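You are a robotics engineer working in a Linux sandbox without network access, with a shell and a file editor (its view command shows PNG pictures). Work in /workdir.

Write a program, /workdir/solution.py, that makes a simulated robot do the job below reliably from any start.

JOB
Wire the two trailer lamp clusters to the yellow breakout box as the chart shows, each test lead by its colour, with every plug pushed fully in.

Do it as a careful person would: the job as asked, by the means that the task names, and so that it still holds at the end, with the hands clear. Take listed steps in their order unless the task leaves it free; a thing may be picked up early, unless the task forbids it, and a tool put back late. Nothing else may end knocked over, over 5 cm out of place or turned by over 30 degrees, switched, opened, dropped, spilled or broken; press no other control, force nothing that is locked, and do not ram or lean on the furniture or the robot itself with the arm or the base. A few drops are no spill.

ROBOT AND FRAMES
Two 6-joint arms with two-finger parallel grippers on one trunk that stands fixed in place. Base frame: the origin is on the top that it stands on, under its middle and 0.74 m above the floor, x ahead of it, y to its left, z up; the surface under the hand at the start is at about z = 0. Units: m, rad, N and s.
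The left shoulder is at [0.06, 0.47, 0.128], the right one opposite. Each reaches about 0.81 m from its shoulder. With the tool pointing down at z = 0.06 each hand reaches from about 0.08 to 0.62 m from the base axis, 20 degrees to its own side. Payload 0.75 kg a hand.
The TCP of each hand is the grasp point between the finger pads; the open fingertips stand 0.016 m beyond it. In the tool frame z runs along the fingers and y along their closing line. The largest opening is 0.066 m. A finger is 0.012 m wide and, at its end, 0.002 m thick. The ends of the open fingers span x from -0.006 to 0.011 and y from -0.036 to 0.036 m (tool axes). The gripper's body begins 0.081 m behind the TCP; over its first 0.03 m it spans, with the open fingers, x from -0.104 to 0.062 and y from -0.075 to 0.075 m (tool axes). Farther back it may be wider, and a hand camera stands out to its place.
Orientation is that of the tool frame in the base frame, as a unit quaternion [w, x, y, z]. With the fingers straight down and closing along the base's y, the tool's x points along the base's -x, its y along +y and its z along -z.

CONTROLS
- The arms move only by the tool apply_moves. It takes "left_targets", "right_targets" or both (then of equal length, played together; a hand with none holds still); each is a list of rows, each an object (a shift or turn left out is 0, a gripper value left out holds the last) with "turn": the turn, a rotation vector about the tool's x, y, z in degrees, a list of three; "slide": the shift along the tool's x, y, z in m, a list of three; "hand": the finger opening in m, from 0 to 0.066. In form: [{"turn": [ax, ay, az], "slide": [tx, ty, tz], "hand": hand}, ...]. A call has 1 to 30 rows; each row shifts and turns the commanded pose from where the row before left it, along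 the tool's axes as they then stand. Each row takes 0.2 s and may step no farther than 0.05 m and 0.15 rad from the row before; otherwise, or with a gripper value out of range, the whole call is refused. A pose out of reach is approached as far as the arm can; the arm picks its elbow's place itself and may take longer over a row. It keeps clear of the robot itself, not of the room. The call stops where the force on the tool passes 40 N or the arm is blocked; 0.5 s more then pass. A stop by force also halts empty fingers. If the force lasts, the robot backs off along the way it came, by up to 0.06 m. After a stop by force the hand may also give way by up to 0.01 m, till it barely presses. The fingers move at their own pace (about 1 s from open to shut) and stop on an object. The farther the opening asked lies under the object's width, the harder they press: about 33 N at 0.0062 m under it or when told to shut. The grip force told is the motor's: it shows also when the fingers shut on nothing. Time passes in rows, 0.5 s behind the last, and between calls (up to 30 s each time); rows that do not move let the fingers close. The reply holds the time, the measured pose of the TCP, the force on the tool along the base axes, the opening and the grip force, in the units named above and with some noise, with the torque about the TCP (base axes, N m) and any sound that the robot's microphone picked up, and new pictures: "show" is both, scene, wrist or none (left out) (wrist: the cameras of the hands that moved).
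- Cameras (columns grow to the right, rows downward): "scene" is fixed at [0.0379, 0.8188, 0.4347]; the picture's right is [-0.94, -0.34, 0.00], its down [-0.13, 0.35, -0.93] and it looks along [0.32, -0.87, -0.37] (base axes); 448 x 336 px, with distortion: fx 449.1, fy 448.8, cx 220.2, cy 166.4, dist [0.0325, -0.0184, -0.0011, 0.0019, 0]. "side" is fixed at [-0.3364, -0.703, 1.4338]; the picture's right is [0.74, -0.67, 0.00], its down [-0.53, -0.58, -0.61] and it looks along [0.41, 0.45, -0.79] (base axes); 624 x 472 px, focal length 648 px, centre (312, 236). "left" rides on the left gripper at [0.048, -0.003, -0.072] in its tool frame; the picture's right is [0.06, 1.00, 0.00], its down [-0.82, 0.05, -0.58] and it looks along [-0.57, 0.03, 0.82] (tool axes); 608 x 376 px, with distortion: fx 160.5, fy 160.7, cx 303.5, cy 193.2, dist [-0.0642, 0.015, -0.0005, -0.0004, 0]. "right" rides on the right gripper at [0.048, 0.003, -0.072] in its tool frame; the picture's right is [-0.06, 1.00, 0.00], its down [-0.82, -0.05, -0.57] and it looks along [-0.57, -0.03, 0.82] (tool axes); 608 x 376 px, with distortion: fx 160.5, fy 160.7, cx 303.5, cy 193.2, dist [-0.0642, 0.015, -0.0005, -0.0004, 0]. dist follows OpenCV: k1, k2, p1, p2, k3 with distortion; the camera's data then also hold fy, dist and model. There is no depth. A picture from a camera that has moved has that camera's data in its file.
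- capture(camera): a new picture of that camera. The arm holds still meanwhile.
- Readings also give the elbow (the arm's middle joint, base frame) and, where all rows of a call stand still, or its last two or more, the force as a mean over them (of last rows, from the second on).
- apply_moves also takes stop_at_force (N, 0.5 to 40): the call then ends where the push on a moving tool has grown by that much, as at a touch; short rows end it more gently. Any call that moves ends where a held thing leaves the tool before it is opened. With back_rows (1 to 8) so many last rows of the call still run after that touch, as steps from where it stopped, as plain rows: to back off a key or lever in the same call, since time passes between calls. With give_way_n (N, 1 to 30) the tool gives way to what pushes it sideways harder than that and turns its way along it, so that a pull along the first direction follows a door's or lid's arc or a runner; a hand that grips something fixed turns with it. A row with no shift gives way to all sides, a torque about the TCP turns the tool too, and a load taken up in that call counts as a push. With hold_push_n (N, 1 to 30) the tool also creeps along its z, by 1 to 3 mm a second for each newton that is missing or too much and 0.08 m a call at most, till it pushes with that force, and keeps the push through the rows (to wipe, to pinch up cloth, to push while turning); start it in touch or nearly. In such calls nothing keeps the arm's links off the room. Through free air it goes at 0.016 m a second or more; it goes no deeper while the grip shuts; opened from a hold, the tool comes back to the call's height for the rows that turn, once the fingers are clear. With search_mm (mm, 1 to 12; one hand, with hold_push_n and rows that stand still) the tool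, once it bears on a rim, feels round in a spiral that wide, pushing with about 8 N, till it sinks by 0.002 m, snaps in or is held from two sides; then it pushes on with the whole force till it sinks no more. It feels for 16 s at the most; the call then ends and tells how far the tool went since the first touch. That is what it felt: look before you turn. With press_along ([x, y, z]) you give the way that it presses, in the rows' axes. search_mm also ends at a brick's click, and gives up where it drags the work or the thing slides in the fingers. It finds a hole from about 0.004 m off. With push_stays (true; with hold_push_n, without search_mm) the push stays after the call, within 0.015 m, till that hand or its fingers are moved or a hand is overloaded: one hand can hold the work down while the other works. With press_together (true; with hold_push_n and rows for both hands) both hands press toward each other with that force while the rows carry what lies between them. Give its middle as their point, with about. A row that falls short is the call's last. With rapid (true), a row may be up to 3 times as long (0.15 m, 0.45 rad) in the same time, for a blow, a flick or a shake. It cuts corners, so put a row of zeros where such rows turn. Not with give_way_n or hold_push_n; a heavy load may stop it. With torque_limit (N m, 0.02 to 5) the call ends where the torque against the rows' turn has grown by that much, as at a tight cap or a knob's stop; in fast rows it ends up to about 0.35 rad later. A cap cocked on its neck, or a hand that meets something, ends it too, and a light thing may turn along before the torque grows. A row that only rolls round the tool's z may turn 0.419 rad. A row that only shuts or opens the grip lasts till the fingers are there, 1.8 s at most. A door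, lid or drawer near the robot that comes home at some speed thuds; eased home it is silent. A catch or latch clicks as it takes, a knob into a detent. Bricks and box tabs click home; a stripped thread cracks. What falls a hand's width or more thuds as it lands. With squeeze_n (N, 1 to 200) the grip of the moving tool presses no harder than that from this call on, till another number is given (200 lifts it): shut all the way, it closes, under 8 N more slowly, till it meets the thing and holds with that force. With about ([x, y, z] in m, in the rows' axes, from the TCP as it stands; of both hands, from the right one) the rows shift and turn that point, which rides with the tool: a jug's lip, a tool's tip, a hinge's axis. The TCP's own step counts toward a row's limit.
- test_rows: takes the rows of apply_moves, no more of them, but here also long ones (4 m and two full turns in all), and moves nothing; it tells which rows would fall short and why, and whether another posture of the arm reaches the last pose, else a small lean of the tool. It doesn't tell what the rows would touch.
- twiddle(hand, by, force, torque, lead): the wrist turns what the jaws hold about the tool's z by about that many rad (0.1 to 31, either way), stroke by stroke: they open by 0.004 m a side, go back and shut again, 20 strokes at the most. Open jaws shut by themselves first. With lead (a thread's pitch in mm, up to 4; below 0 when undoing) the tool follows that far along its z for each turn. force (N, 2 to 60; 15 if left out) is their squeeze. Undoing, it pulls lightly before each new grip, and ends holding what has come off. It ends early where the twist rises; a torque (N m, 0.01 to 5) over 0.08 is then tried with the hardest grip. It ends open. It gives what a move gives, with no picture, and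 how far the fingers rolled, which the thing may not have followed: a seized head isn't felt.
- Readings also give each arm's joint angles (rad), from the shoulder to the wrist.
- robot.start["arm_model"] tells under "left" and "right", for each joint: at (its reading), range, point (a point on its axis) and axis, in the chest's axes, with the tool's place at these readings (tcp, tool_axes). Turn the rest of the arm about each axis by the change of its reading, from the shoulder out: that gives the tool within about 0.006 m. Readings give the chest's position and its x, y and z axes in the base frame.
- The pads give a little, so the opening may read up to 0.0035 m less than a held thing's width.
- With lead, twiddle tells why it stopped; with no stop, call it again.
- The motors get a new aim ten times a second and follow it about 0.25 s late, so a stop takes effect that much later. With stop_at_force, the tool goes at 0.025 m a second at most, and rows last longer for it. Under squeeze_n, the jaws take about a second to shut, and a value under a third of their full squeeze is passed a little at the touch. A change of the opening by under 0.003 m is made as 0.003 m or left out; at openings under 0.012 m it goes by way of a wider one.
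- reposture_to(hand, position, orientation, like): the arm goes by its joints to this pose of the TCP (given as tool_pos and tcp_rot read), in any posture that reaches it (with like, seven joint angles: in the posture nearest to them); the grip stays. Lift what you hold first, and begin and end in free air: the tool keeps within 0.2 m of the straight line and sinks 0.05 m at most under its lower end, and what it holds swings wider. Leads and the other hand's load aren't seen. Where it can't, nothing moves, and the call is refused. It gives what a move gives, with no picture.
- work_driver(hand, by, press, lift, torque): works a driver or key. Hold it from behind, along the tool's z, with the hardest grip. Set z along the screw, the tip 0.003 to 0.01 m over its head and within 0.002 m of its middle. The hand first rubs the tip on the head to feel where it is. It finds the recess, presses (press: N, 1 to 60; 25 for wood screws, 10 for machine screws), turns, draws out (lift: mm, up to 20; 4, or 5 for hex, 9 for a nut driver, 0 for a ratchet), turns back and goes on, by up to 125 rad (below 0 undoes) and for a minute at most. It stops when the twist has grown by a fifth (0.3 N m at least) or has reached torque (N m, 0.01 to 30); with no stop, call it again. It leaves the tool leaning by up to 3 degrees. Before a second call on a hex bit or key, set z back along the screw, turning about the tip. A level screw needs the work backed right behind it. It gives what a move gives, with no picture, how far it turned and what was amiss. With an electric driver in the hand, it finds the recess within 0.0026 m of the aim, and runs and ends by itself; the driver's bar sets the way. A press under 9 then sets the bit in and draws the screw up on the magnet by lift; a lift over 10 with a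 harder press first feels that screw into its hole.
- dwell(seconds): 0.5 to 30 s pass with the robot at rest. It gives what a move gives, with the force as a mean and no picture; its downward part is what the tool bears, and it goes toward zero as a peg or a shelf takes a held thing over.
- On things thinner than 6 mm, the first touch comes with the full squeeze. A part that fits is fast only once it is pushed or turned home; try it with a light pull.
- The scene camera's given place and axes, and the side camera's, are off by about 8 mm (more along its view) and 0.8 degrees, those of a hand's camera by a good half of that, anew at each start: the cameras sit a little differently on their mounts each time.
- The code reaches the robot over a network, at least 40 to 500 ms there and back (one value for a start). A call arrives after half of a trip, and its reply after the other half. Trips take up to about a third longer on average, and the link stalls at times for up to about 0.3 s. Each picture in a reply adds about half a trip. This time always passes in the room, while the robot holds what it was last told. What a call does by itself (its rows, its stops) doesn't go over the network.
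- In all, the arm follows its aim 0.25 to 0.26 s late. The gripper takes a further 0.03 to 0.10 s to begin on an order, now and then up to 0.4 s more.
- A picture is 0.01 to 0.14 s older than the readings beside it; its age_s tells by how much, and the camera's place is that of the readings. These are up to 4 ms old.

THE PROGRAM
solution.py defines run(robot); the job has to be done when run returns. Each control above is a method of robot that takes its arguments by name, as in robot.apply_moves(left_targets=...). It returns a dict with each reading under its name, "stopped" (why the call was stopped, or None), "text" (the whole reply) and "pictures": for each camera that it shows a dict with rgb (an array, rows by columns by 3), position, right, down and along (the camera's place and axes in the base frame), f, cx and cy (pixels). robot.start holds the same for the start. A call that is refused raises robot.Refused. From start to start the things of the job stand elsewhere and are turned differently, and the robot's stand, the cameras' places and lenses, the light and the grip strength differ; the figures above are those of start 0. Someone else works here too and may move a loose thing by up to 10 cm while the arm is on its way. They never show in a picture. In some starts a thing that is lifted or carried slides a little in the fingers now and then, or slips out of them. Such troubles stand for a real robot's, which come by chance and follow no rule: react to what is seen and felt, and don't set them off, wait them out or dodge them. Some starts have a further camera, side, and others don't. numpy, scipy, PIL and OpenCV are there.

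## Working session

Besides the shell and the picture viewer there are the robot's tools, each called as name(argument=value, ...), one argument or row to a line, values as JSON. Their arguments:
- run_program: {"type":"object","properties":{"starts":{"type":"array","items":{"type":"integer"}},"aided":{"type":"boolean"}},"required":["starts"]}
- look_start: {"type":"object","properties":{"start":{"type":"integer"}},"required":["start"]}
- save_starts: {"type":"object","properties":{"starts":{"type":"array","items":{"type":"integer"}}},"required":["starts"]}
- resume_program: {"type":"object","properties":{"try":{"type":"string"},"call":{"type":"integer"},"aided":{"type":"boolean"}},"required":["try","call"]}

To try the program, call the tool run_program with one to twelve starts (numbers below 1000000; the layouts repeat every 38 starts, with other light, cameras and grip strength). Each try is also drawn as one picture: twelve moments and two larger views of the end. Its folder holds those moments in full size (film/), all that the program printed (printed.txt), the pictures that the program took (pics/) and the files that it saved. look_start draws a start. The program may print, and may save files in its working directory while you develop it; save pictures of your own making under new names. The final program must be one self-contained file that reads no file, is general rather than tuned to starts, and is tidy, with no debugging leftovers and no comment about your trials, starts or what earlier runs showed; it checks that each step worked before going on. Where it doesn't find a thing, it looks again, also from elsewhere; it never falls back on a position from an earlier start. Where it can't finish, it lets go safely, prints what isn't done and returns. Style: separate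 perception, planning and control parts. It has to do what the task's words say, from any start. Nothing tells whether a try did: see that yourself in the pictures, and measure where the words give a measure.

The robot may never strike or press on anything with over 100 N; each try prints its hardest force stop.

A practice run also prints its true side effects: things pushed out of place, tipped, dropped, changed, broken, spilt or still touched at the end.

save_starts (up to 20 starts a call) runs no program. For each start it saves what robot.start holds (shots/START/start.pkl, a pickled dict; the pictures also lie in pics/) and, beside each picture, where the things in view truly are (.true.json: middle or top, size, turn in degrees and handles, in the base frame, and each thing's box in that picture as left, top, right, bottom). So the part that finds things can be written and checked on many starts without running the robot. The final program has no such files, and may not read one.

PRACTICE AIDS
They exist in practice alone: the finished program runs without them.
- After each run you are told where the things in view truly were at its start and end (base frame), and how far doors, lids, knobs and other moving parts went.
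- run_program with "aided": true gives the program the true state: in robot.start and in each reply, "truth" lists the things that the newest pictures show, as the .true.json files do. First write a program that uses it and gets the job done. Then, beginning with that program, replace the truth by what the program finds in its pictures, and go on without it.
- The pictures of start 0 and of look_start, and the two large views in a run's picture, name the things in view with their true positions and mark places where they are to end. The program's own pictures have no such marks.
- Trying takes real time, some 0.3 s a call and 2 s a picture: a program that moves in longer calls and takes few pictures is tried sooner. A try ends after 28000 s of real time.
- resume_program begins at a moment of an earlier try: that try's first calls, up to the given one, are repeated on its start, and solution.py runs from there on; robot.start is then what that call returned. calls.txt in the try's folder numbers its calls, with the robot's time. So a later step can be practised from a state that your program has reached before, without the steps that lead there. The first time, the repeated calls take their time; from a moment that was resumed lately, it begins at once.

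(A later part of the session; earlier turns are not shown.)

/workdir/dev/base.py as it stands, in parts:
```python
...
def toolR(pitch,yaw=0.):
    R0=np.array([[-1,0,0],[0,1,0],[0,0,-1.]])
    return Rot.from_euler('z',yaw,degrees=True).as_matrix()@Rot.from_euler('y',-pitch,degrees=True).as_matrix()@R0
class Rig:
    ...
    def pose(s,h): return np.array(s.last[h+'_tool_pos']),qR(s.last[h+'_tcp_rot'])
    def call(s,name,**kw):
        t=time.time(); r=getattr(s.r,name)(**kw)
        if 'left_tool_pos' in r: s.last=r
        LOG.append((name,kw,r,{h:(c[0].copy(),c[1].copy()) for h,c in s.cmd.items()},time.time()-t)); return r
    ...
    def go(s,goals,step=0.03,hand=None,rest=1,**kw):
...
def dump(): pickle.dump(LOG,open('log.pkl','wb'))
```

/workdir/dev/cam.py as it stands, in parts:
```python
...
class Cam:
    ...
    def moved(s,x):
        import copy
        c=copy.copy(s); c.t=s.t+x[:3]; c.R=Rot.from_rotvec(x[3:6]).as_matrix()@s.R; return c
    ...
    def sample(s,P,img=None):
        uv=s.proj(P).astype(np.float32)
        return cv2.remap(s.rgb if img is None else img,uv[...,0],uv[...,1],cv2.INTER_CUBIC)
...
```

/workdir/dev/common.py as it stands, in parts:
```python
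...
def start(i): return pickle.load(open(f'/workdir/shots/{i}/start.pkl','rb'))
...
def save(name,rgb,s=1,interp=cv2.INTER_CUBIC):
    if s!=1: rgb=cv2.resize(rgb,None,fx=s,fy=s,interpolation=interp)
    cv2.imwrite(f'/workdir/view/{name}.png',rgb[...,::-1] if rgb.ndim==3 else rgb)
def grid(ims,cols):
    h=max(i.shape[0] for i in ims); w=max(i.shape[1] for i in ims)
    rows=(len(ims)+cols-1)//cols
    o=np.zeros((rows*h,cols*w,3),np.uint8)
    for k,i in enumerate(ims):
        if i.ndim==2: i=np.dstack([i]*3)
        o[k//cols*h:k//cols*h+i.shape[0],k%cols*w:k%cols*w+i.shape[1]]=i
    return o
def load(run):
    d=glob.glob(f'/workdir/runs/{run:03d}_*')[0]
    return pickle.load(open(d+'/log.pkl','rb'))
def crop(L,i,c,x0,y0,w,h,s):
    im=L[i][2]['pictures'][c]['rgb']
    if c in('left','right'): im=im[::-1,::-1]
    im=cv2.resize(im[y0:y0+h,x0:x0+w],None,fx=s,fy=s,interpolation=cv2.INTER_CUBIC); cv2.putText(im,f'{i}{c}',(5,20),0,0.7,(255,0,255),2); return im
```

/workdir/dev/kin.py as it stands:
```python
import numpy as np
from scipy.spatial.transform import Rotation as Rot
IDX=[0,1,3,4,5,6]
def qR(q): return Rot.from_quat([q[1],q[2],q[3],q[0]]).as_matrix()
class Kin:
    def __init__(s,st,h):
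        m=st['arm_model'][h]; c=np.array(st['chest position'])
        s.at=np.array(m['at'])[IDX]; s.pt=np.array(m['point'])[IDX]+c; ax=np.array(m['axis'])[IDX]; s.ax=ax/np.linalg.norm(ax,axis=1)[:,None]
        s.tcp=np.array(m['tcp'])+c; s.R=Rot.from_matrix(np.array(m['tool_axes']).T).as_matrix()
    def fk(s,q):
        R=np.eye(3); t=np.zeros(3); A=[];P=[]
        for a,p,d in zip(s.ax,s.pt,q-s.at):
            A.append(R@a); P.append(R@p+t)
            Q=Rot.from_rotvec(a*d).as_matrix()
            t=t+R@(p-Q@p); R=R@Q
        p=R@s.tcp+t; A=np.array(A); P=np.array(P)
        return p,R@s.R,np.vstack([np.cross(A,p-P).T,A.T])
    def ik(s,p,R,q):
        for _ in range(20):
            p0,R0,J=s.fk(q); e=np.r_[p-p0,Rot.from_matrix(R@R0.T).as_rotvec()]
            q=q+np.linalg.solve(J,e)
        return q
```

```bash
cd /workdir/dev; python -c "
from common import *
L=load(10)
ims=[]
for i in [2,3,4,5,6,7]:
    ims.append(crop(L,i,'right',200,130,300,246,2.5))
save('b',grid(ims,2))
"
```

```text
(no output)
```

View /workdir/view/b.png

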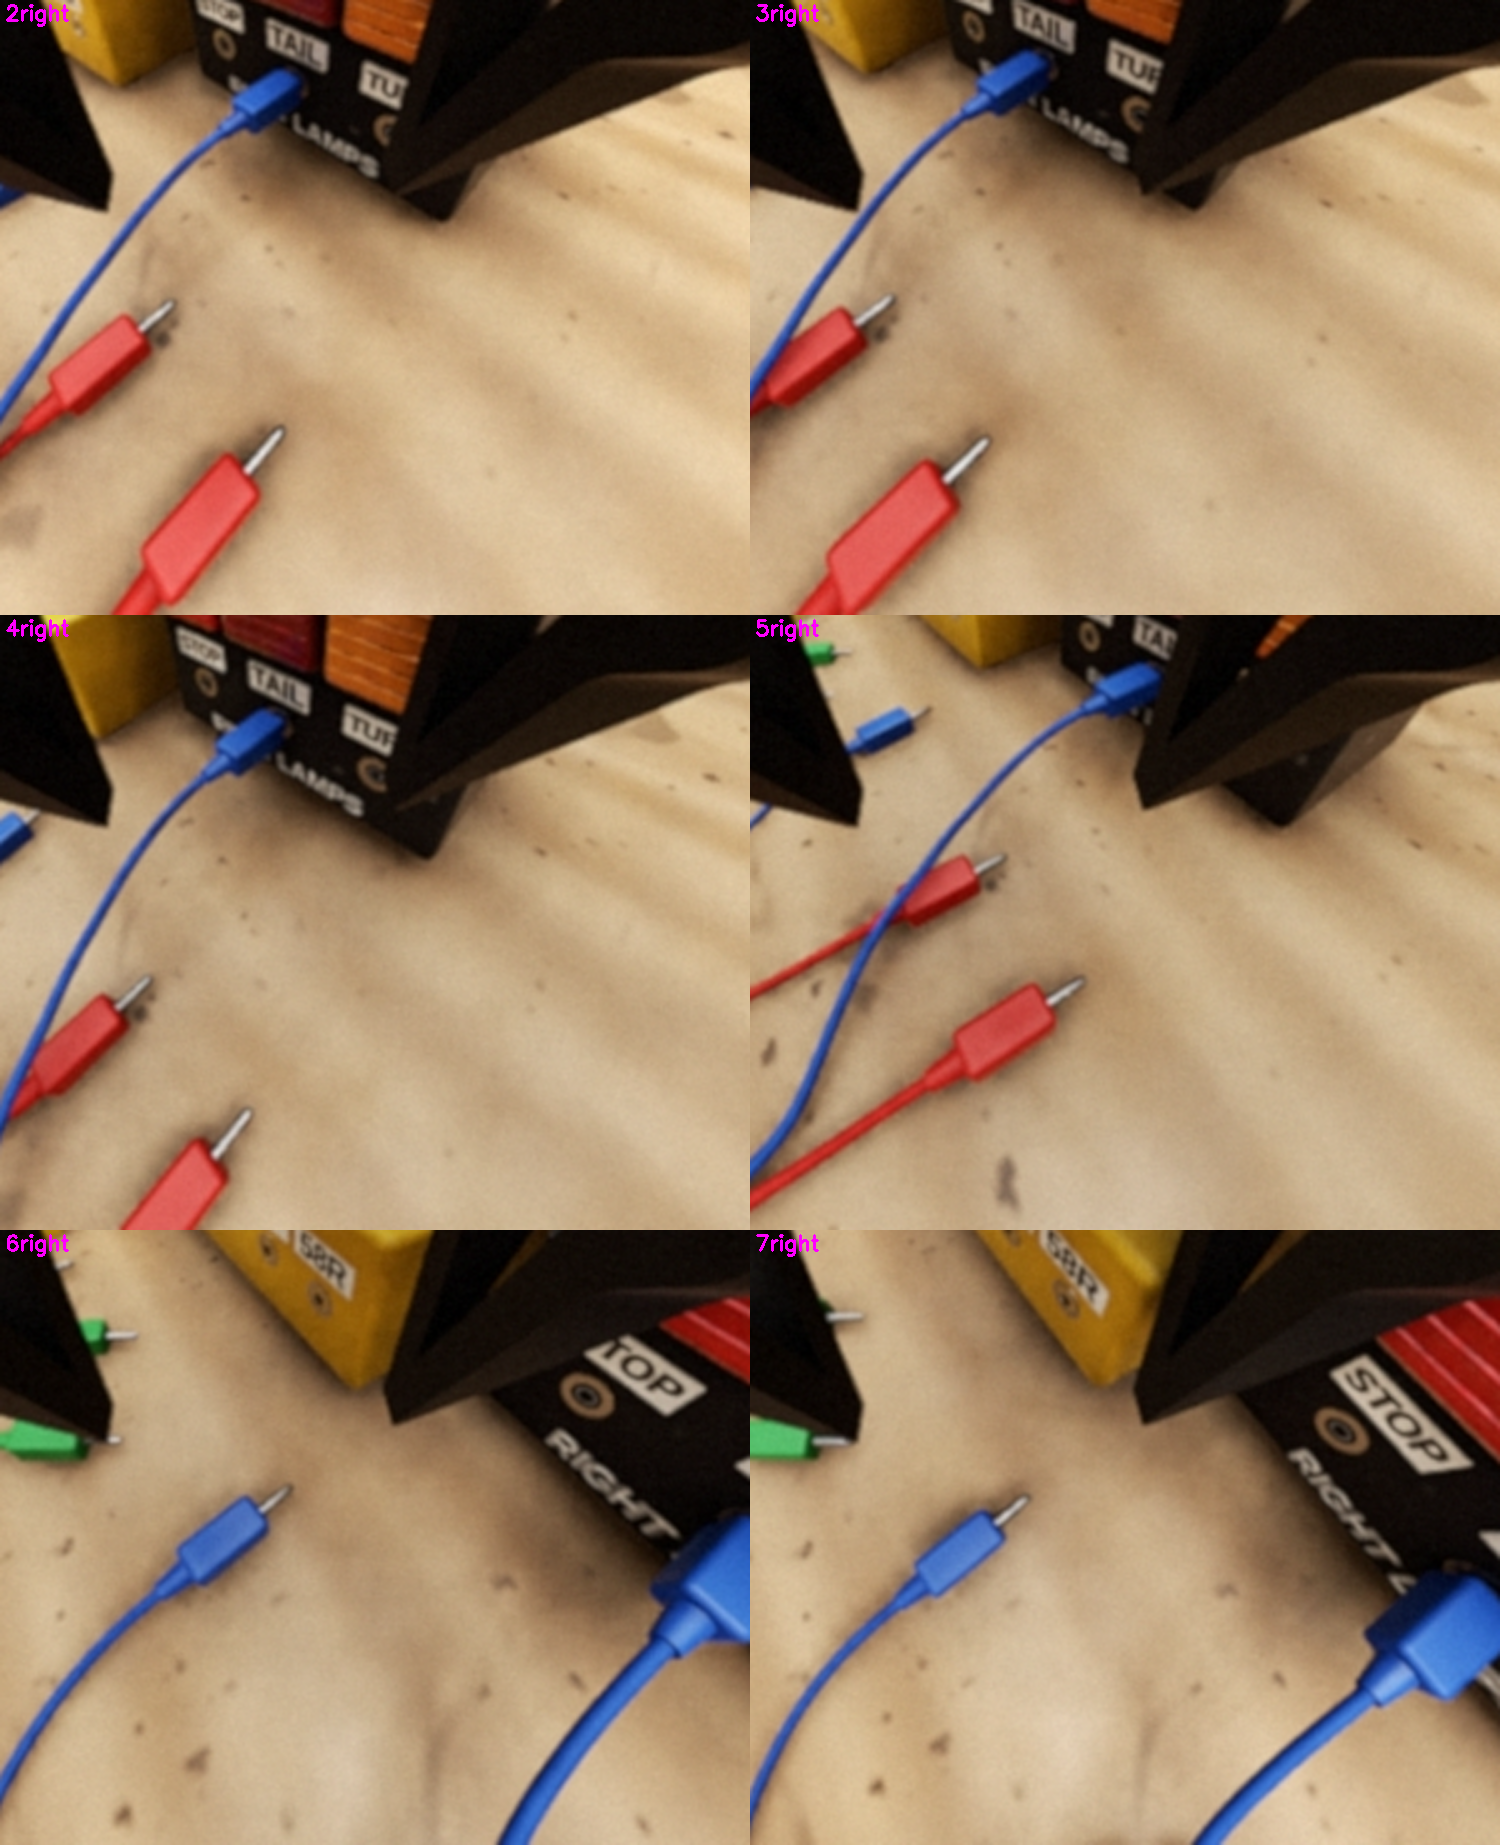

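```bash
cd /workdir/dev; python -c "
from common import *
from cam import *
L=load(10)
ims=[]
for i in (2,4,5):
  c=Cam(L[i][2]['pictures']['right']).moved(np.r_[0.0005,-0.002,-0.003,np.radians([1.7,0.4,-4.2])])
  for z in (0.0065,0.013):
    X,Y=np.meshgrid(np.arange(0.325,0.415,0.00012),np.arange(-0.205,-0.255,-0.00012))
    im=c.sample(np.dstack([X,Y,X*0+z])).copy()
    for x in np.arange(0.33,0.415,0.005): cv2.line(im,(int((x-0.325)/0.00012),0),(int((x-0.325)/0.00012),30),(0,0,255)); cv2.putText(im,str(int(round(x*1e3))),(int((x-0.325)/0.00012)-12,45),0,.4,(0,0,255))
    ims.append(im)
save('b',grid(ims,2))
"
```

```text
(no output)
```

View /workdir/view/b.png

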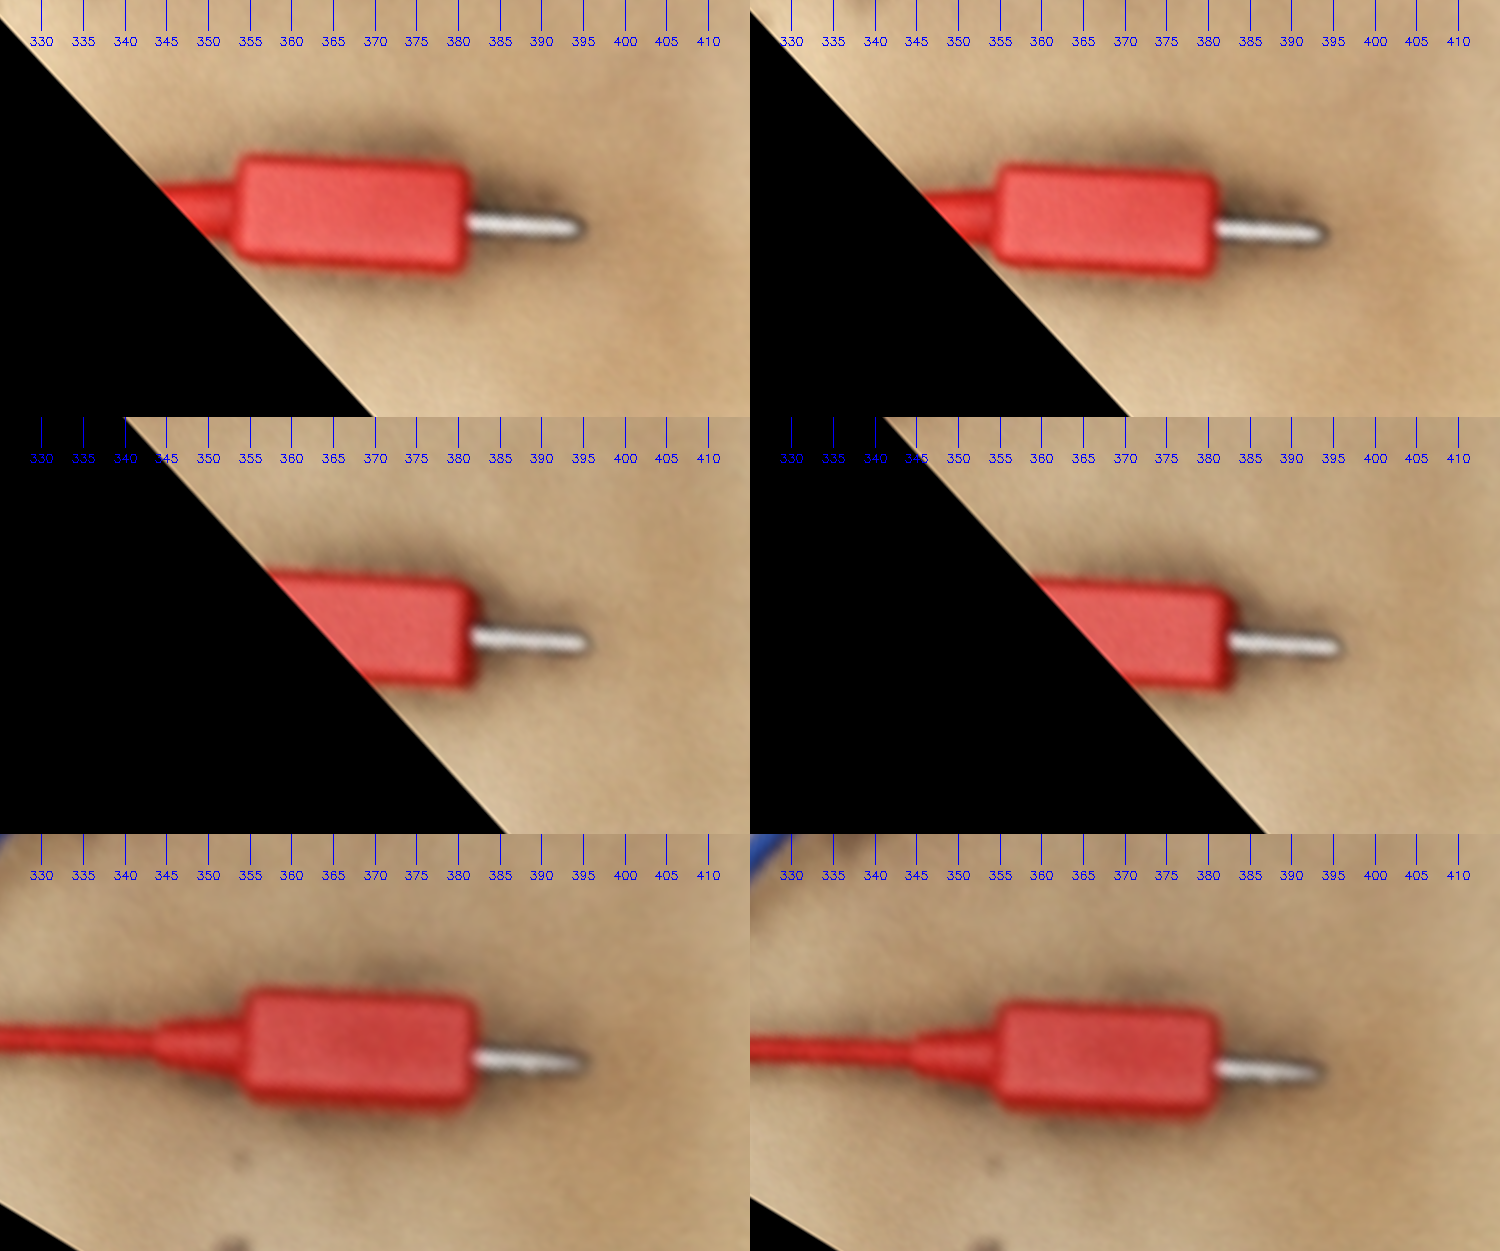

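```bash
cd /workdir/dev; python -c "
from common import *
L=load(9)
a=crop(L,18,'left',240,70,110,120,7); b=crop(L,22,'left',240,70,110,120,7)
a=(255*(a/255.)**0.6).astype(np.uint8); b=(255*(b/255.)**0.6).astype(np.uint8)
L=load(10)
c=crop(L,2,'right',280,135,60,50,12); d=crop(L,4,'right',275,155,60,50,12)
c=(255*(c/255.)**0.6).astype(np.uint8); d=(255*(d/255.)**0.6).astype(np.uint8)
save('b',grid([a,b,c,d],2)[:1440])
"
```

```text
(no output)
```

View /workdir/view/b.png

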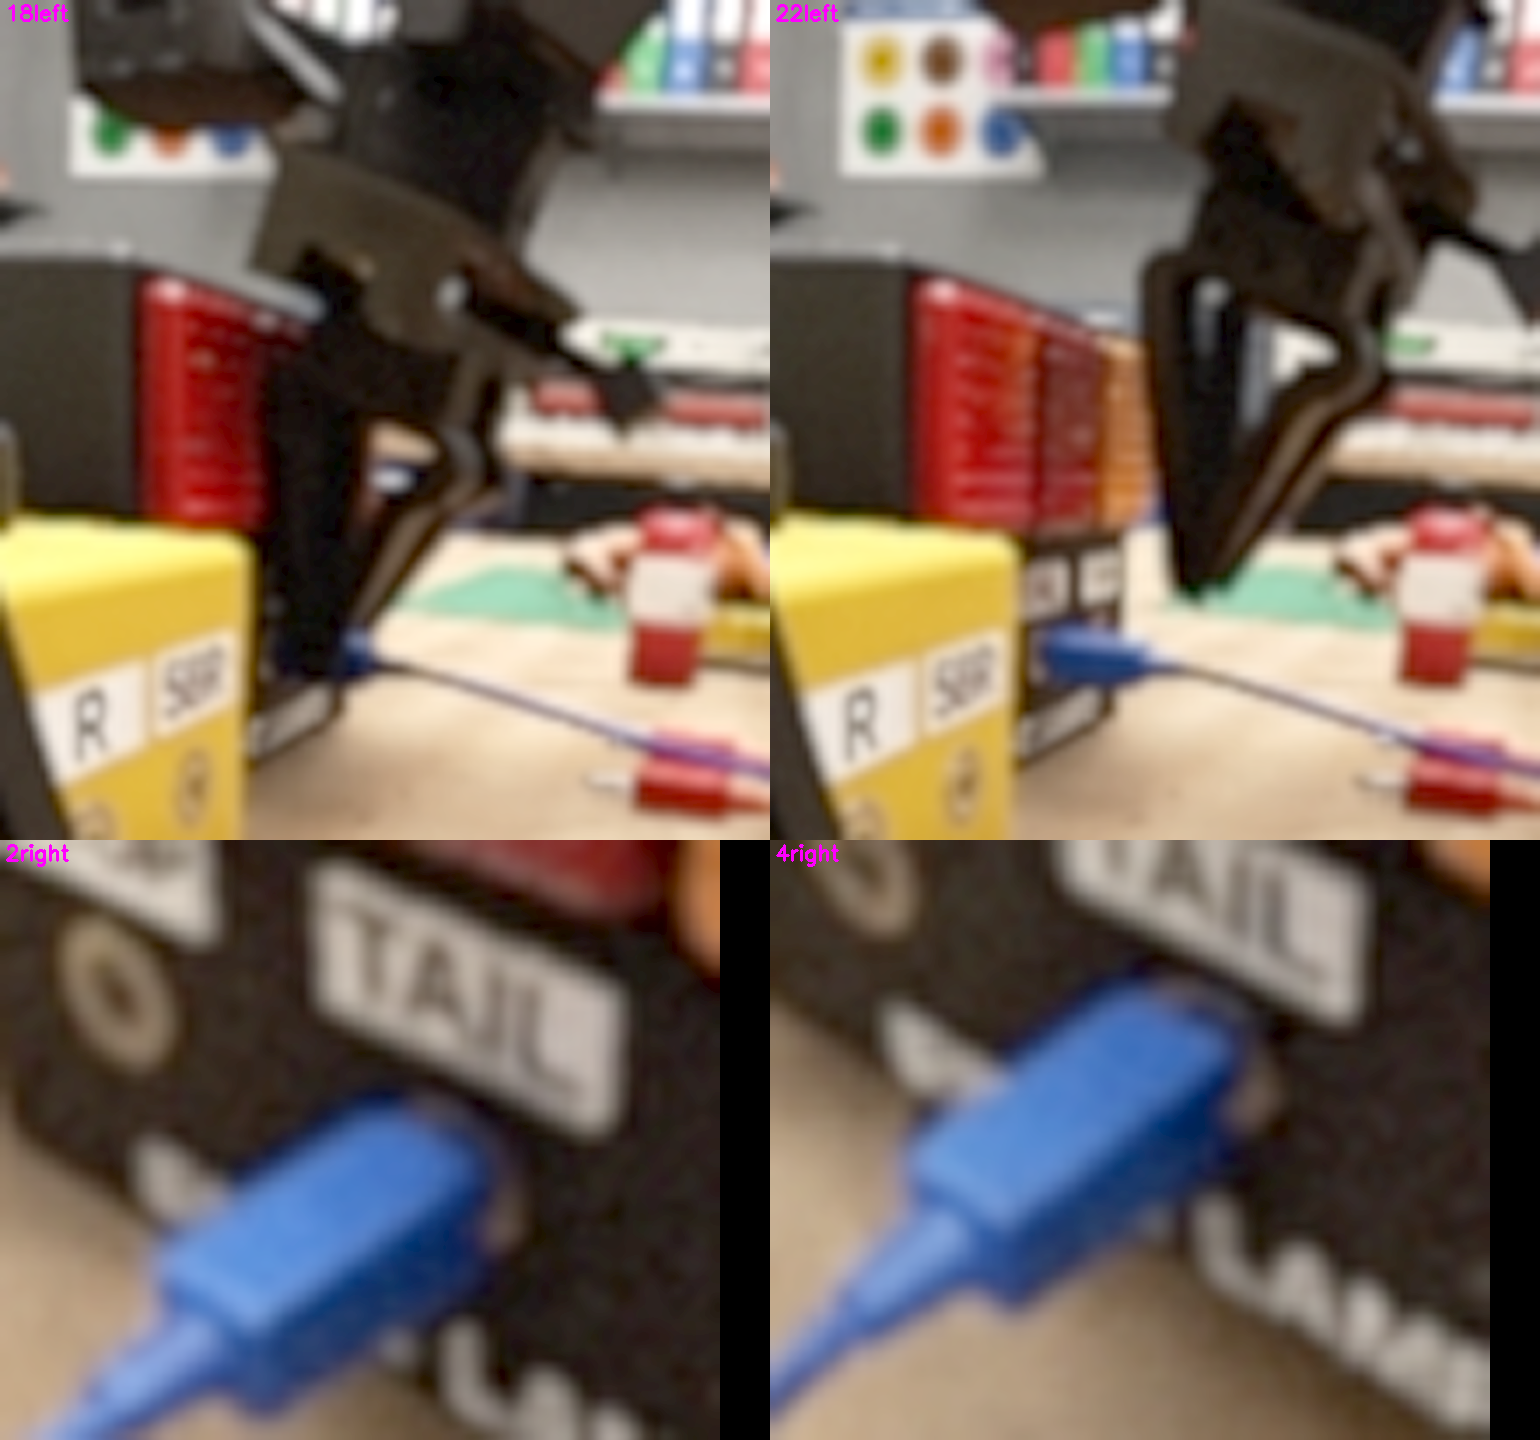

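```bash
cd /workdir/dev; cat > e9.py <<'E'
STIFF=np.array([75,250,300,75,150,50.])
def run(robot):
    np.set_printoptions(suppress=True,linewidth=200,precision=4)
    g=Rig(robot); h='right'
    K=Kin(pickle.load(open('/workdir/shots/0/start.pkl','rb')),h)
    RE=Rot.from_rotvec([1.7,0.4,-4.2],degrees=True).as_matrix()
    g.cmd[h]=pickle.load(open('/workdir/runs/009_start0/log.pkl','rb'))[20][3][h]
    R0=RE.T@toolR(35,-2.5); d=np.array([1,-0.045,0])
    def tr(): print('   ',[(t['centre'],t['yaw'],t['tilt']) for t in g.last.get('truth',[]) if t['name']=='blue plug' and t['centre'][2]>0.01],[l for l in g.last['text'].split('\n') if not l.startswith(('left','right','chest','time'))])
    try:
        p=g.pose(h)[0]
        g.go({h:(p+[-0.018,0.001,-0.001],R0)},show='wrist'); tr()
        g.go({h:(p+[-0.006,0.001,-0.003],R0)},show='wrist'); tr()
        g.go({h:g.cmd[h]},hand=0.0,rest=0,show='wrist'); tr()
        p,R=g.pose(h); lag=g.cmd[h][0]-p
        J=K.fk(np.array(g.last[h+'_joint angles'])[IDX])[2]; C=J@np.diag(1/STIFF)@J.T@np.r_[d,np.cross(d*0.025+[0,0,-0.01],d)]
        for F in (2,4,6,8,10,12,14,16,18):
            s=(g.pose(h)[0]-p)@d
            g.go({h:(p+lag+d*s+C[:3]*F,Rot.from_rotvec(C[3:]*F).as_matrix()@R0)},rest=0,show='wrist'); print('   F',F,'moved',(g.pose(h)[0]-p)*1e3); tr()
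            if g.last['stopped']: break
        g.call('capture',camera='left')
        s=(g.pose(h)[0]-p)@d
        g.go({h:(p+d*s,R0)},rest=0,show='wrist'); tr()
        g.go({h:g.cmd[h]},hand=0.03,show='wrist'); tr()
        g.go({h:([0.41,-0.16,0.09],toolR(20))},hand=0.066,show='wrist')
        g.go({h:([0.41,-0.20,0.07],toolR(10,45))},show='wrist');tr()
    finally: dump()
E
(cat base.py kin.py e9.py) > ../solution.py
```

```text
(no output)
```

resume_program(
  try="009_start0",
  call=45,
  aided=true,
)

```text
start 0: the program ran to its end; ended at 59 s after 17 calls; force stops 0; side effects: none; picture: runs/011_start0/film.png
truly, at the start (base frame, m): yellow test lead middle [0.243, 0.127, 0.003]; yellow plug middle [0.369, 0.127, 0.007], turned -98.0 degrees; yellow plug middle [0.351, 0.086, 0.007], turned -97.0 degrees; blue test lead middle [0.259, -0.098, 0.003]; blue plug middle [0.38, -0.084, 0.007], turned -95.0 degrees; blue plug middle [0.375, -0.134, 0.007], turned -95.0 degrees; black test lead middle [0.286, 0.318, 0.003]; black plug middle [0.403, 0.349, 0.007], turned -87.0 degrees; black plug middle [0.405, 0.299, 0.007], turned -87.0 degrees; brown test lead middle [0.214, 0.238, 0.003]; brown plug middle [0.341, 0.246, 0.007], turned -87.0 degrees; brown plug middle [0.319, 0.197, 0.007], turned -94.0 degrees; red test lead middle [0.249, -0.199, 0.003]; red plug middle [0.369, -0.18, 0.007], turned -93.0 degrees; red plug middle [0.366, -0.23, 0.007], turned -93.0 degrees; green test lead middle [0.255, 0.07, 0.003]
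truly, at the end (base frame, m): yellow test lead middle [0.243, 0.127, 0.003]; yellow plug middle [0.369, 0.127, 0.007], turned -98.0 degrees; yellow plug middle [0.351, 0.086, 0.007], turned -97.0 degrees; blue test lead middle [0.32, -0.151, 0.011]; blue plug middle [0.38, -0.084, 0.007], turned -95.0 degrees; blue plug middle [0.471, -0.16, 0.036], turned -92.0 degrees; black test lead middle [0.286, 0.318, 0.003]; black plug middle [0.403, 0.349, 0.007], turned -87.0 degrees; black plug middle [0.405, 0.299, 0.007], turned -87.0 degrees; brown test lead middle [0.214, 0.238, 0.003]; brown plug middle [0.341, 0.246, 0.007], turned -87.0 degrees; brown plug middle [0.319, 0.197, 0.007], turned -94.0 degrees; red test lead middle [0.249, -0.199, 0.003]; red plug middle [0.369, -0.18, 0.007], turned -93.0 degrees; red plug middle [0.366, -0.23, 0.007], turned -93.0 degrees; green test lead middle [0.255, 0.07, 0.003]
0.4632 -0.1595  0.0466] err mm [-5.9  5.5  1.8] deg [0.2 0.3 0.6] F [-8.4, -5.1, 2.2] w 0.0119 None real 1.3
   F 2 moved [ 0.  -0.1  0. ]
    [([0.467, -0.16, 0.036], -91.0, 89)] []
5 right t 46.5 cmd [ 0.4666 -0.1626  0.0475] err mm [-9.3  8.8  0.9] deg [0.6 0.5 0.6] F [-11.6, -3.1, 6.2] w 0.0117 None real 1.9
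   F 4 moved [0.  0.1 0. ]
    [([0.467, -0.16, 0.036], -92.0, 89)] []
6 right t 47.4 cmd [ 0.4701 -0.1658  0.0484] err mm [-12.8  12.1  -0. ] deg [0.6 0.7 1. ] F [-13.1, -3.9, 5.3] w 0.0117 None real 1.8
   F 6 moved [0.  0.2 0. ]
    [([0.467, -0.16, 0.036], -92.0, 89)] []
7 right t 48.2 cmd [ 0.4735 -0.1689  0.0493] err mm [-16.2  15.2  -0.9] deg [0.5 0.9 1.5] F [-14.5, -5.0, 3.0] w 0.0117 None real 1.6
   F 8 moved [0.  0.2 0. ]
    [([0.467, -0.16, 0.036], -92.0, 89)] []
8 right t 49.1 cmd [ 0.477  -0.1721  0.0502] err mm [-19.6  18.5  -1.7] deg [0.6 1.  1.7] F [-11.7, 3.1, 5.3] w 0.0117 None real 1.6
   F 10 moved [0.1 0.3 0.1]
    [([0.468, -0.16, 0.036], -92.0, 89)] []
9 right t 49.9 cmd [ 0.4805 -0.1753  0.0512] err mm [-22.9  21.7  -2.8] deg [0.6 1.2 2.2] F [-16.9, -4.3, 5.4] w 0.0117 None real 1.9
   F 12 moved [0.3 0.3 0. ]
    [([0.468, -0.16, 0.036], -92.0, 90)] []
10 right t 50.8 cmd [ 0.4842 -0.1784  0.0521] err mm [-26.4  24.7  -3.7] deg [0.4 1.4 2.9] F [-21.6, -7.6, 2.8] w 0.0117 None real 1.9
   F 14 moved [0.5 0.2 0. ]
    [([0.468, -0.16, 0.036], -92.0, 90)] []
11 right t 51.7 cmd [ 0.4878 -0.1816  0.053 ] err mm [-28.4  27.5  -4.5] deg [0.3 1.6 3.4] F [-19.9, -4.5, 2.3] w 0.0117 None real 2.2
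   F 16 moved [ 2.1 -0.2  0.1]
    [([0.47, -0.16, 0.036], -92.0, 89)] ['heard: snap']
12 right t 52.6 cmd [ 0.4929 -0.1848  0.0539] err mm [-32.6  30.8  -5.3] deg [0.5 1.6 3.8] F [-26.5, -8.3, 3.5] w 0.0117 None real 2.5
   F 18 moved [ 3.  -0.1  0.2]
    [([0.471, -0.16, 0.036], -92.0, 90)] []
14 right t 53.8 cmd [ 0.4603 -0.154   0.0484] err mm [0.2 0.2 0. ] deg [ 0.4  0.  -0. ] F [-0.6, -3.2, -1.7] w 0.0117 None real 1.6
    [([0.471, -0.16, 0.036], -92.0, 90)] []
15 right t 55.1 cmd [ 0.4603 -0.154   0.0484] err mm [-0.5 -0.2 -0.1] deg [ 0.2 -0.1 -0.3] F [-0.7, -1.9, 0.0] w 0.0298 None real 1.6
    [([0.471, -0.16, 0.036], -92.0, 90)] []
16 right t 56.6 cmd [ 0.41 -0.16  0.09] err mm [ -1.8  -1.4 -11.1] deg [-0.7  0.7 -0.1] F [2.2, 2.3, -6.6] w 0.0658 None real 1.3
17 right t 58.8 cmd [ 0.41 -0.2   0.07] err mm [-0.4  1.4 -0.3] deg [ 0.1 -0.  -0.2] F [1.5, 0.9, -1.6] w 0.0658 None real 1.8
    [([0.471, -0.16, 0.036], -92.0, 90)] []
```

```bash
cd /workdir/dev; cat > e10.py <<'E'
STIFF=np.array([75,250,300,75,150,50.])
def run(robot):
    np.set_printoptions(suppress=True,linewidth=200,precision=1)
    g=Rig(robot); h='right'
    import builtins; pr=builtins.print; globals()['print']=lambda *a:None
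    K=Kin(pickle.load(open('/workdir/shots/0/start.pkl','rb')),h)
    RE=Rot.from_rotvec([1.7,0.4,-4.2],degrees=True).as_matrix()
    R0=RE.T@toolR(20,-3); g.cmd[h]=(np.array([0.4269,-0.1498,0.0483]),R0)
    T0=np.array([0.440,-0.1520,0.0487]); d=np.array([1,-0.045,0]); dr=np.array([1,-0.045,-0.15])
    try:
      for off in ((0,0),(0,2),(0,3),(0,-2),(0,-3),(2,0),(3,0),(-2,0),(-3,0),(2,2),(-2,-2),(0,4),(4,0),(-4,0),(0,-4)):
        T=T0+np.r_[0,off]*1e-3
        g.go({h:(T-dr*0.032,R0)},rest=0); g.go({h:(T-dr*0.02,R0)},rest=0); M=[]
        for s in (0.012,0.007,0.004,0.001):
            t=T-dr*s; p=g.pose(h)[0]
            g.go({h:(g.cmd[h][0]+t-p,R0)},rest=0); M.append((g.pose(h)[0]-t)*1e3)
        p,R=g.pose(h); lag=g.cmd[h][0]-p
        J=K.fk(np.array(g.last[h+'_joint angles'])[IDX])[2]; C=J@np.diag(1/STIFF)@J.T@np.r_[d,np.cross(d*0.025+[0,0,-0.01],d)]
        pr(off,'misses',*M); M=[(p-T0)*1e3]
        for F,a in ((0,0.002),(1.5,0),(3,0),(5,0),(7,0)):
            s=(g.pose(h)[0]-p)@d
            g.go({h:(p+lag+d*(s+a)+C[:3]*F,Rot.from_rotvec(C[3:]*F).as_matrix()@R0)},rest=0); M.append((g.pose(h)[0]-T0)*1e3)
            if M[-1][0]>5: break
        pr('      push',*M)
        g.go({h:(g.pose(h)[0]-d*0.012,R0)},rest=0)
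    finally: dump()
E
(cat base.py kin.py e10.py) > ../solution.py
```

```text
(no output)
```

resume_program(
  try="004_start0",
  call=25,
  aided=true,
)

```text
start 0: the program ran to its end; ended at 173 s after 180 calls; force stops 0; side effects: blue test lead b is still touched; picture: runs/012_start0/film.png
truly, at the start (base frame, m): yellow test lead middle [0.243, 0.127, 0.003]; yellow plug middle [0.369, 0.127, 0.007], turned -98.0 degrees; yellow plug middle [0.351, 0.086, 0.007], turned -97.0 degrees; blue test lead middle [0.259, -0.098, 0.003]; blue plug middle [0.38, -0.084, 0.007], turned -95.0 degrees; blue plug middle [0.375, -0.134, 0.007], turned -95.0 degrees; black test lead middle [0.286, 0.318, 0.003]; black plug middle [0.403, 0.349, 0.007], turned -87.0 degrees; black plug middle [0.405, 0.299, 0.007], turned -87.0 degrees; brown test lead middle [0.214, 0.238, 0.003]; brown plug middle [0.341, 0.246, 0.007], turned -87.0 degrees; brown plug middle [0.319, 0.197, 0.007], turned -94.0 degrees; red test lead middle [0.249, -0.199, 0.003]; red plug middle [0.369, -0.18, 0.007], turned -93.0 degrees; red plug middle [0.366, -0.23, 0.007], turned -93.0 degrees; green test lead middle [0.255, 0.07, 0.003]
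truly, at the end (base frame, m): yellow test lead middle [0.243, 0.127, 0.003]; yellow plug middle [0.369, 0.127, 0.007], turned -98.0 degrees; yellow plug middle [0.351, 0.086, 0.007], turned -97.0 degrees; blue test lead middle [0.297, -0.159, 0.007]; blue plug middle [0.381, -0.083, 0.007], turned -71.0 degrees; blue plug middle [0.429, -0.154, 0.025], turned -93.0 degrees; black test lead middle [0.286, 0.318, 0.003]; black plug middle [0.403, 0.349, 0.007], turned -87.0 degrees; black plug middle [0.405, 0.299, 0.007], turned -87.0 degrees; brown test lead middle [0.214, 0.238, 0.003]; brown plug middle [0.341, 0.246, 0.007], turned -87.0 degrees; brown plug middle [0.319, 0.197, 0.007], turned -94.0 degrees; red test lead middle [0.249, -0.199, 0.003]; red plug middle [0.369, -0.18, 0.007], turned -93.0 degrees; red plug middle [0.366, -0.23, 0.007], turned -93.0 degrees; green test lead middle [0.255, 0.07, 0.003]
2.3 -0.2  0.5] [ 3.7 -0.4  0.4]
(0, 3) misses [0.1 0.9 3.6] [-0.1 -0.4 -0.1] [0.2 0.6 0.7] [-0.4 -0.  -0.8]
      push [-1.4  0.   2.4] [-0.2  0.   2.1] [0.1 0.2 1.9] [0.2 0.3 1.9] [0.3 0.3 1.8] [ 0.8 -0.2  1.5]
(0, -2) misses [0.9 1.  1.4] [-0.9  0.6  0.8] [0.  0.4 0.3] [-1.5 -0.9 -0.1]
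      push [-2.5 -0.9 -2. ] [-0.1  0.1 -1.8] [ 0.2  0.4 -1.5] [ 0.3  0.5 -1.3] [ 1.   0.6 -0.5] [ 1.   0.6 -0.4]
(0, -3) misses [-0.4  0.8  0.1] [-0.2 -0.   0.6] [-0.2 -0.3 -0.4] [ 0.2  0.7 -0.3]
      push [-0.8  0.7 -3.2] [-0.1  1.6 -3.2] [ 0.   1.5 -2.7] [ 0.   1.6 -2.7] [ 0.   1.6 -2.7] [-0.1  1.6 -2.8]
(2, 0) misses [-0.8  1.1  1.7] [-0.5 -0.1 -0.1] [ 0.7  0.7 -0.1] [-0.3  0.2  0.4]
      push [-1.3  2.2  0.6] [0.  3.4 0.3] [0.  3.5 0.3] [0.  3.4 0.2] [-0.1  3.6  0.2] [0.  3.6 0.3]
(3, 0) misses [-0.6 -0.5  0.1] [-0.5  1.   0.4] [-0.2 -0.4  0.1] [ 0.4 -0.3 -0.1]
      push [-0.6  2.7  0. ] [-0.1  3.8 -0.1] [-0.1  4.  -0.3] [-0.1  4.  -0.3] [-0.1  4.1 -0.2] [-0.1  4.1 -0.2]
(-2, 0) misses [-0.2  1.3  1.3] [ 0.1  0.4 -0.3] [-0.2  0.4 -0.2] [-0.2  0.5  0.6]
      push [-1.2 -1.5  0.7] [ 0.6 -0.8  0.3] [ 0.6 -0.9  0.4] [ 0.8 -0.7  0.4] [ 2.4 -0.1  0.2] [ 3.2 -0.5  0.1]
(-3, 0) misses [0.8 0.3 2.3] [-0.3  0.1  0. ] [-1.2  0.5 -0.1] [0.4 0.2 0.1]
      push [-0.6 -2.8  0.2] [ 0.2 -1.5  0.3] [ 0.4 -1.5  0.3] [ 0.7 -0.9  0.1] [1.8 0.  0.1] [ 3.  -0.3  0. ]
(2, 2) misses [0.4 0.8 1.4] [-0.8  0.3 -0.6] [0.  0.1 0.2] [ 0.1  0.3 -0.1]
      push [-0.9  2.3  2.1] [-0.1  3.1  2.3] [-0.1  3.1  2.2] [-0.1  3.2  2.2] [-0.1  3.1  2.3] [-0.1  3.3  2.2]
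(-2, -2) misses [-1.   0.5  1.5] [-0.8 -0.2 -0.4] [-0.8  1.4  0.9] [ 0.5 -0.  -0.2]
      push [-0.5 -2.  -2.1] [-0.3 -1.  -2.9] [-0.2 -0.9 -2.9] [-0.3 -0.5 -2.7] [-0.3 -0.6 -2.7] [-0.3 -0.6 -2.7]
(0, 4) misses [0.2 1.4 0.3] [-0.2  0.5  0.3] [-0.3  0.   0.1] [ 0.8  0.3 -0. ]
      push [-0.2  0.3  4.1] [-0.4  1.2  2.9] [-0.3  1.3  2.9] [-0.4  1.3  2.9] [-0.4  1.2  2.8] [-0.4  1.4  2.9]
(4, 0) misses [-0.6  0.3 -0.9] [-1.   1.8  0.4] [ 0.4 -1.1  0.5] [-0.8  0.9  0.1]
      push [-1.8  4.9  0.2] [0.  5.5 0.1] [0.  5.4 0.1] [0.  5.4 0.1] [0.  5.5 0.2] [0.  5.5 0.2]
(-4, 0) misses [0.6 1.3 1.6] [-0.8  0.9 -0.6] [-0.4 -0.5  0.2] [ 0.2 -0.1  0.6]
      push [-0.8 -4.1  0.7] [-0.4 -3.3  0.6] [-0.4 -3.1  0.6] [-0.4 -3.1  0.6] [-0.4 -3.2  0.5] [-0.4 -3.1  0.5]
(0, -4) misses [0.4 1.1 0.2] [0.4 0.6 0.5] [-0.1  0.5 -0. ] [ 0.2 -0.1  0.4]
      push [-0.8 -0.1 -3.4] [-0.4  0.6 -4.4] [-0.4  0.6 -4.4] [-0.4  0.7 -4.5] [-0.4  0.9 -4.4] [-0.4  0.9 -4.4]
```

```bash
cd /workdir; cat runs/012_start0/printed.txt | head -16
```

```text
(0, 0) misses [1.  1.1 1.9] [-0.5 -0.3 -0.2] [0.4 1.2 0.9] [ 0.3 -0.3 -0.3]
      push [-0.7 -0.3 -0.2] [ 0.8 -0.7 -0.3] [ 1.3 -0.5 -0.2] [ 1.8 -0.2  0.1] [ 3.1 -0.2  0.1] [ 5.4 -0.3  0.2]
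(0, 2) misses [-0.6 -0.1  1. ] [0.  0.6 0.6] [-1.5 -0.9 -0.7] [ 0.6 -0.   0.3]
      push [-0.4  0.   2.4] [0.4 0.8 1.6] [0.7 0.5 1.5] [0.7 0.5 1.5] [ 2.3 -0.2  0.5] [ 3.7 -0.4  0.4]
(0, 3) misses [0.1 0.9 3.6] [-0.1 -0.4 -0.1] [0.2 0.6 0.7] [-0.4 -0.  -0.8]
      push [-1.4  0.   2.4] [-0.2  0.   2.1] [0.1 0.2 1.9] [0.2 0.3 1.9] [0.3 0.3 1.8] [ 0.8 -0.2  1.5]
(0, -2) misses [0.9 1.  1.4] [-0.9  0.6  0.8] [0.  0.4 0.3] [-1.5 -0.9 -0.1]
      push [-2.5 -0.9 -2. ] [-0.1  0.1 -1.8] [ 0.2  0.4 -1.5] [ 0.3  0.5 -1.3] [ 1.   0.6 -0.5] [ 1.   0.6 -0.4]
(0, -3) misses [-0.4  0.8  0.1] [-0.2 -0.   0.6] [-0.2 -0.3 -0.4] [ 0.2  0.7 -0.3]
      push [-0.8  0.7 -3.2] [-0.1  1.6 -3.2] [ 0.   1.5 -2.7] [ 0.   1.6 -2.7] [ 0.   1.6 -2.7] [-0.1  1.6 -2.8]
(2, 0) misses [-0.8  1.1  1.7] [-0.5 -0.1 -0.1] [ 0.7  0.7 -0.1] [-0.3  0.2  0.4]
      push [-1.3  2.2  0.6] [0.  3.4 0.3] [0.  3.5 0.3] [0.  3.4 0.2] [-0.1  3.6  0.2] [0.  3.6 0.3]
(3, 0) misses [-0.6 -0.5  0.1] [-0.5  1.   0.4] [-0.2 -0.4  0.1] [ 0.4 -0.3 -0.1]
      push [-0.6  2.7  0. ] [-0.1  3.8 -0.1] [-0.1  4.  -0.3] [-0.1  4.  -0.3] [-0.1  4.1 -0.2] [-0.1  4.1 -0.2]
(-2, 0) misses [-0.2  1.3  1.3] [ 0.1  0.4 -0.3] [-0.2  0.4 -0.2] [-0.2  0.5  0.6]
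      push [-1.2 -1.5  0.7] [ 0.6 -0.8  0.3] [ 0.6 -0.9  0.4] [ 0.8 -0.7  0.4] [ 2.4 -0.1  0.2] [ 3.2 -0.5  0.1]
```

```bash
cd /workdir/dev; cat > fing0.py <<'E'
from common import *
ims=[];C={}
for s in (0,1,14,32):
    L=pickle.load(open(f'../runs/007_start{s}/log.pkl','rb'))
    for h in('left','right'):
        P=[e[2]['pictures'][h] for e in L if h in e[2].get('pictures',{})]
        G=np.array([p['rgb'].max(2) for p in P]).astype(np.float32)
        m=np.sort(G,0)[-3]; C[s,h]=(m,P[0],L[0][2])
        ims.append(m[::-1,::-1][30:250].astype(np.uint8))
pickle.dump(C,open('fing.pkl','wb'))
a=grid(ims,2)
b=grid([cv2.resize(i[120:200,210:400],None,fx=3.2,fy=3.2,interpolation=cv2.INTER_CUBIC) for i in ims[:4]],2)
save('a',np.vstack([a,b]))
E
python fing0.py
```

```text
(no output)
```

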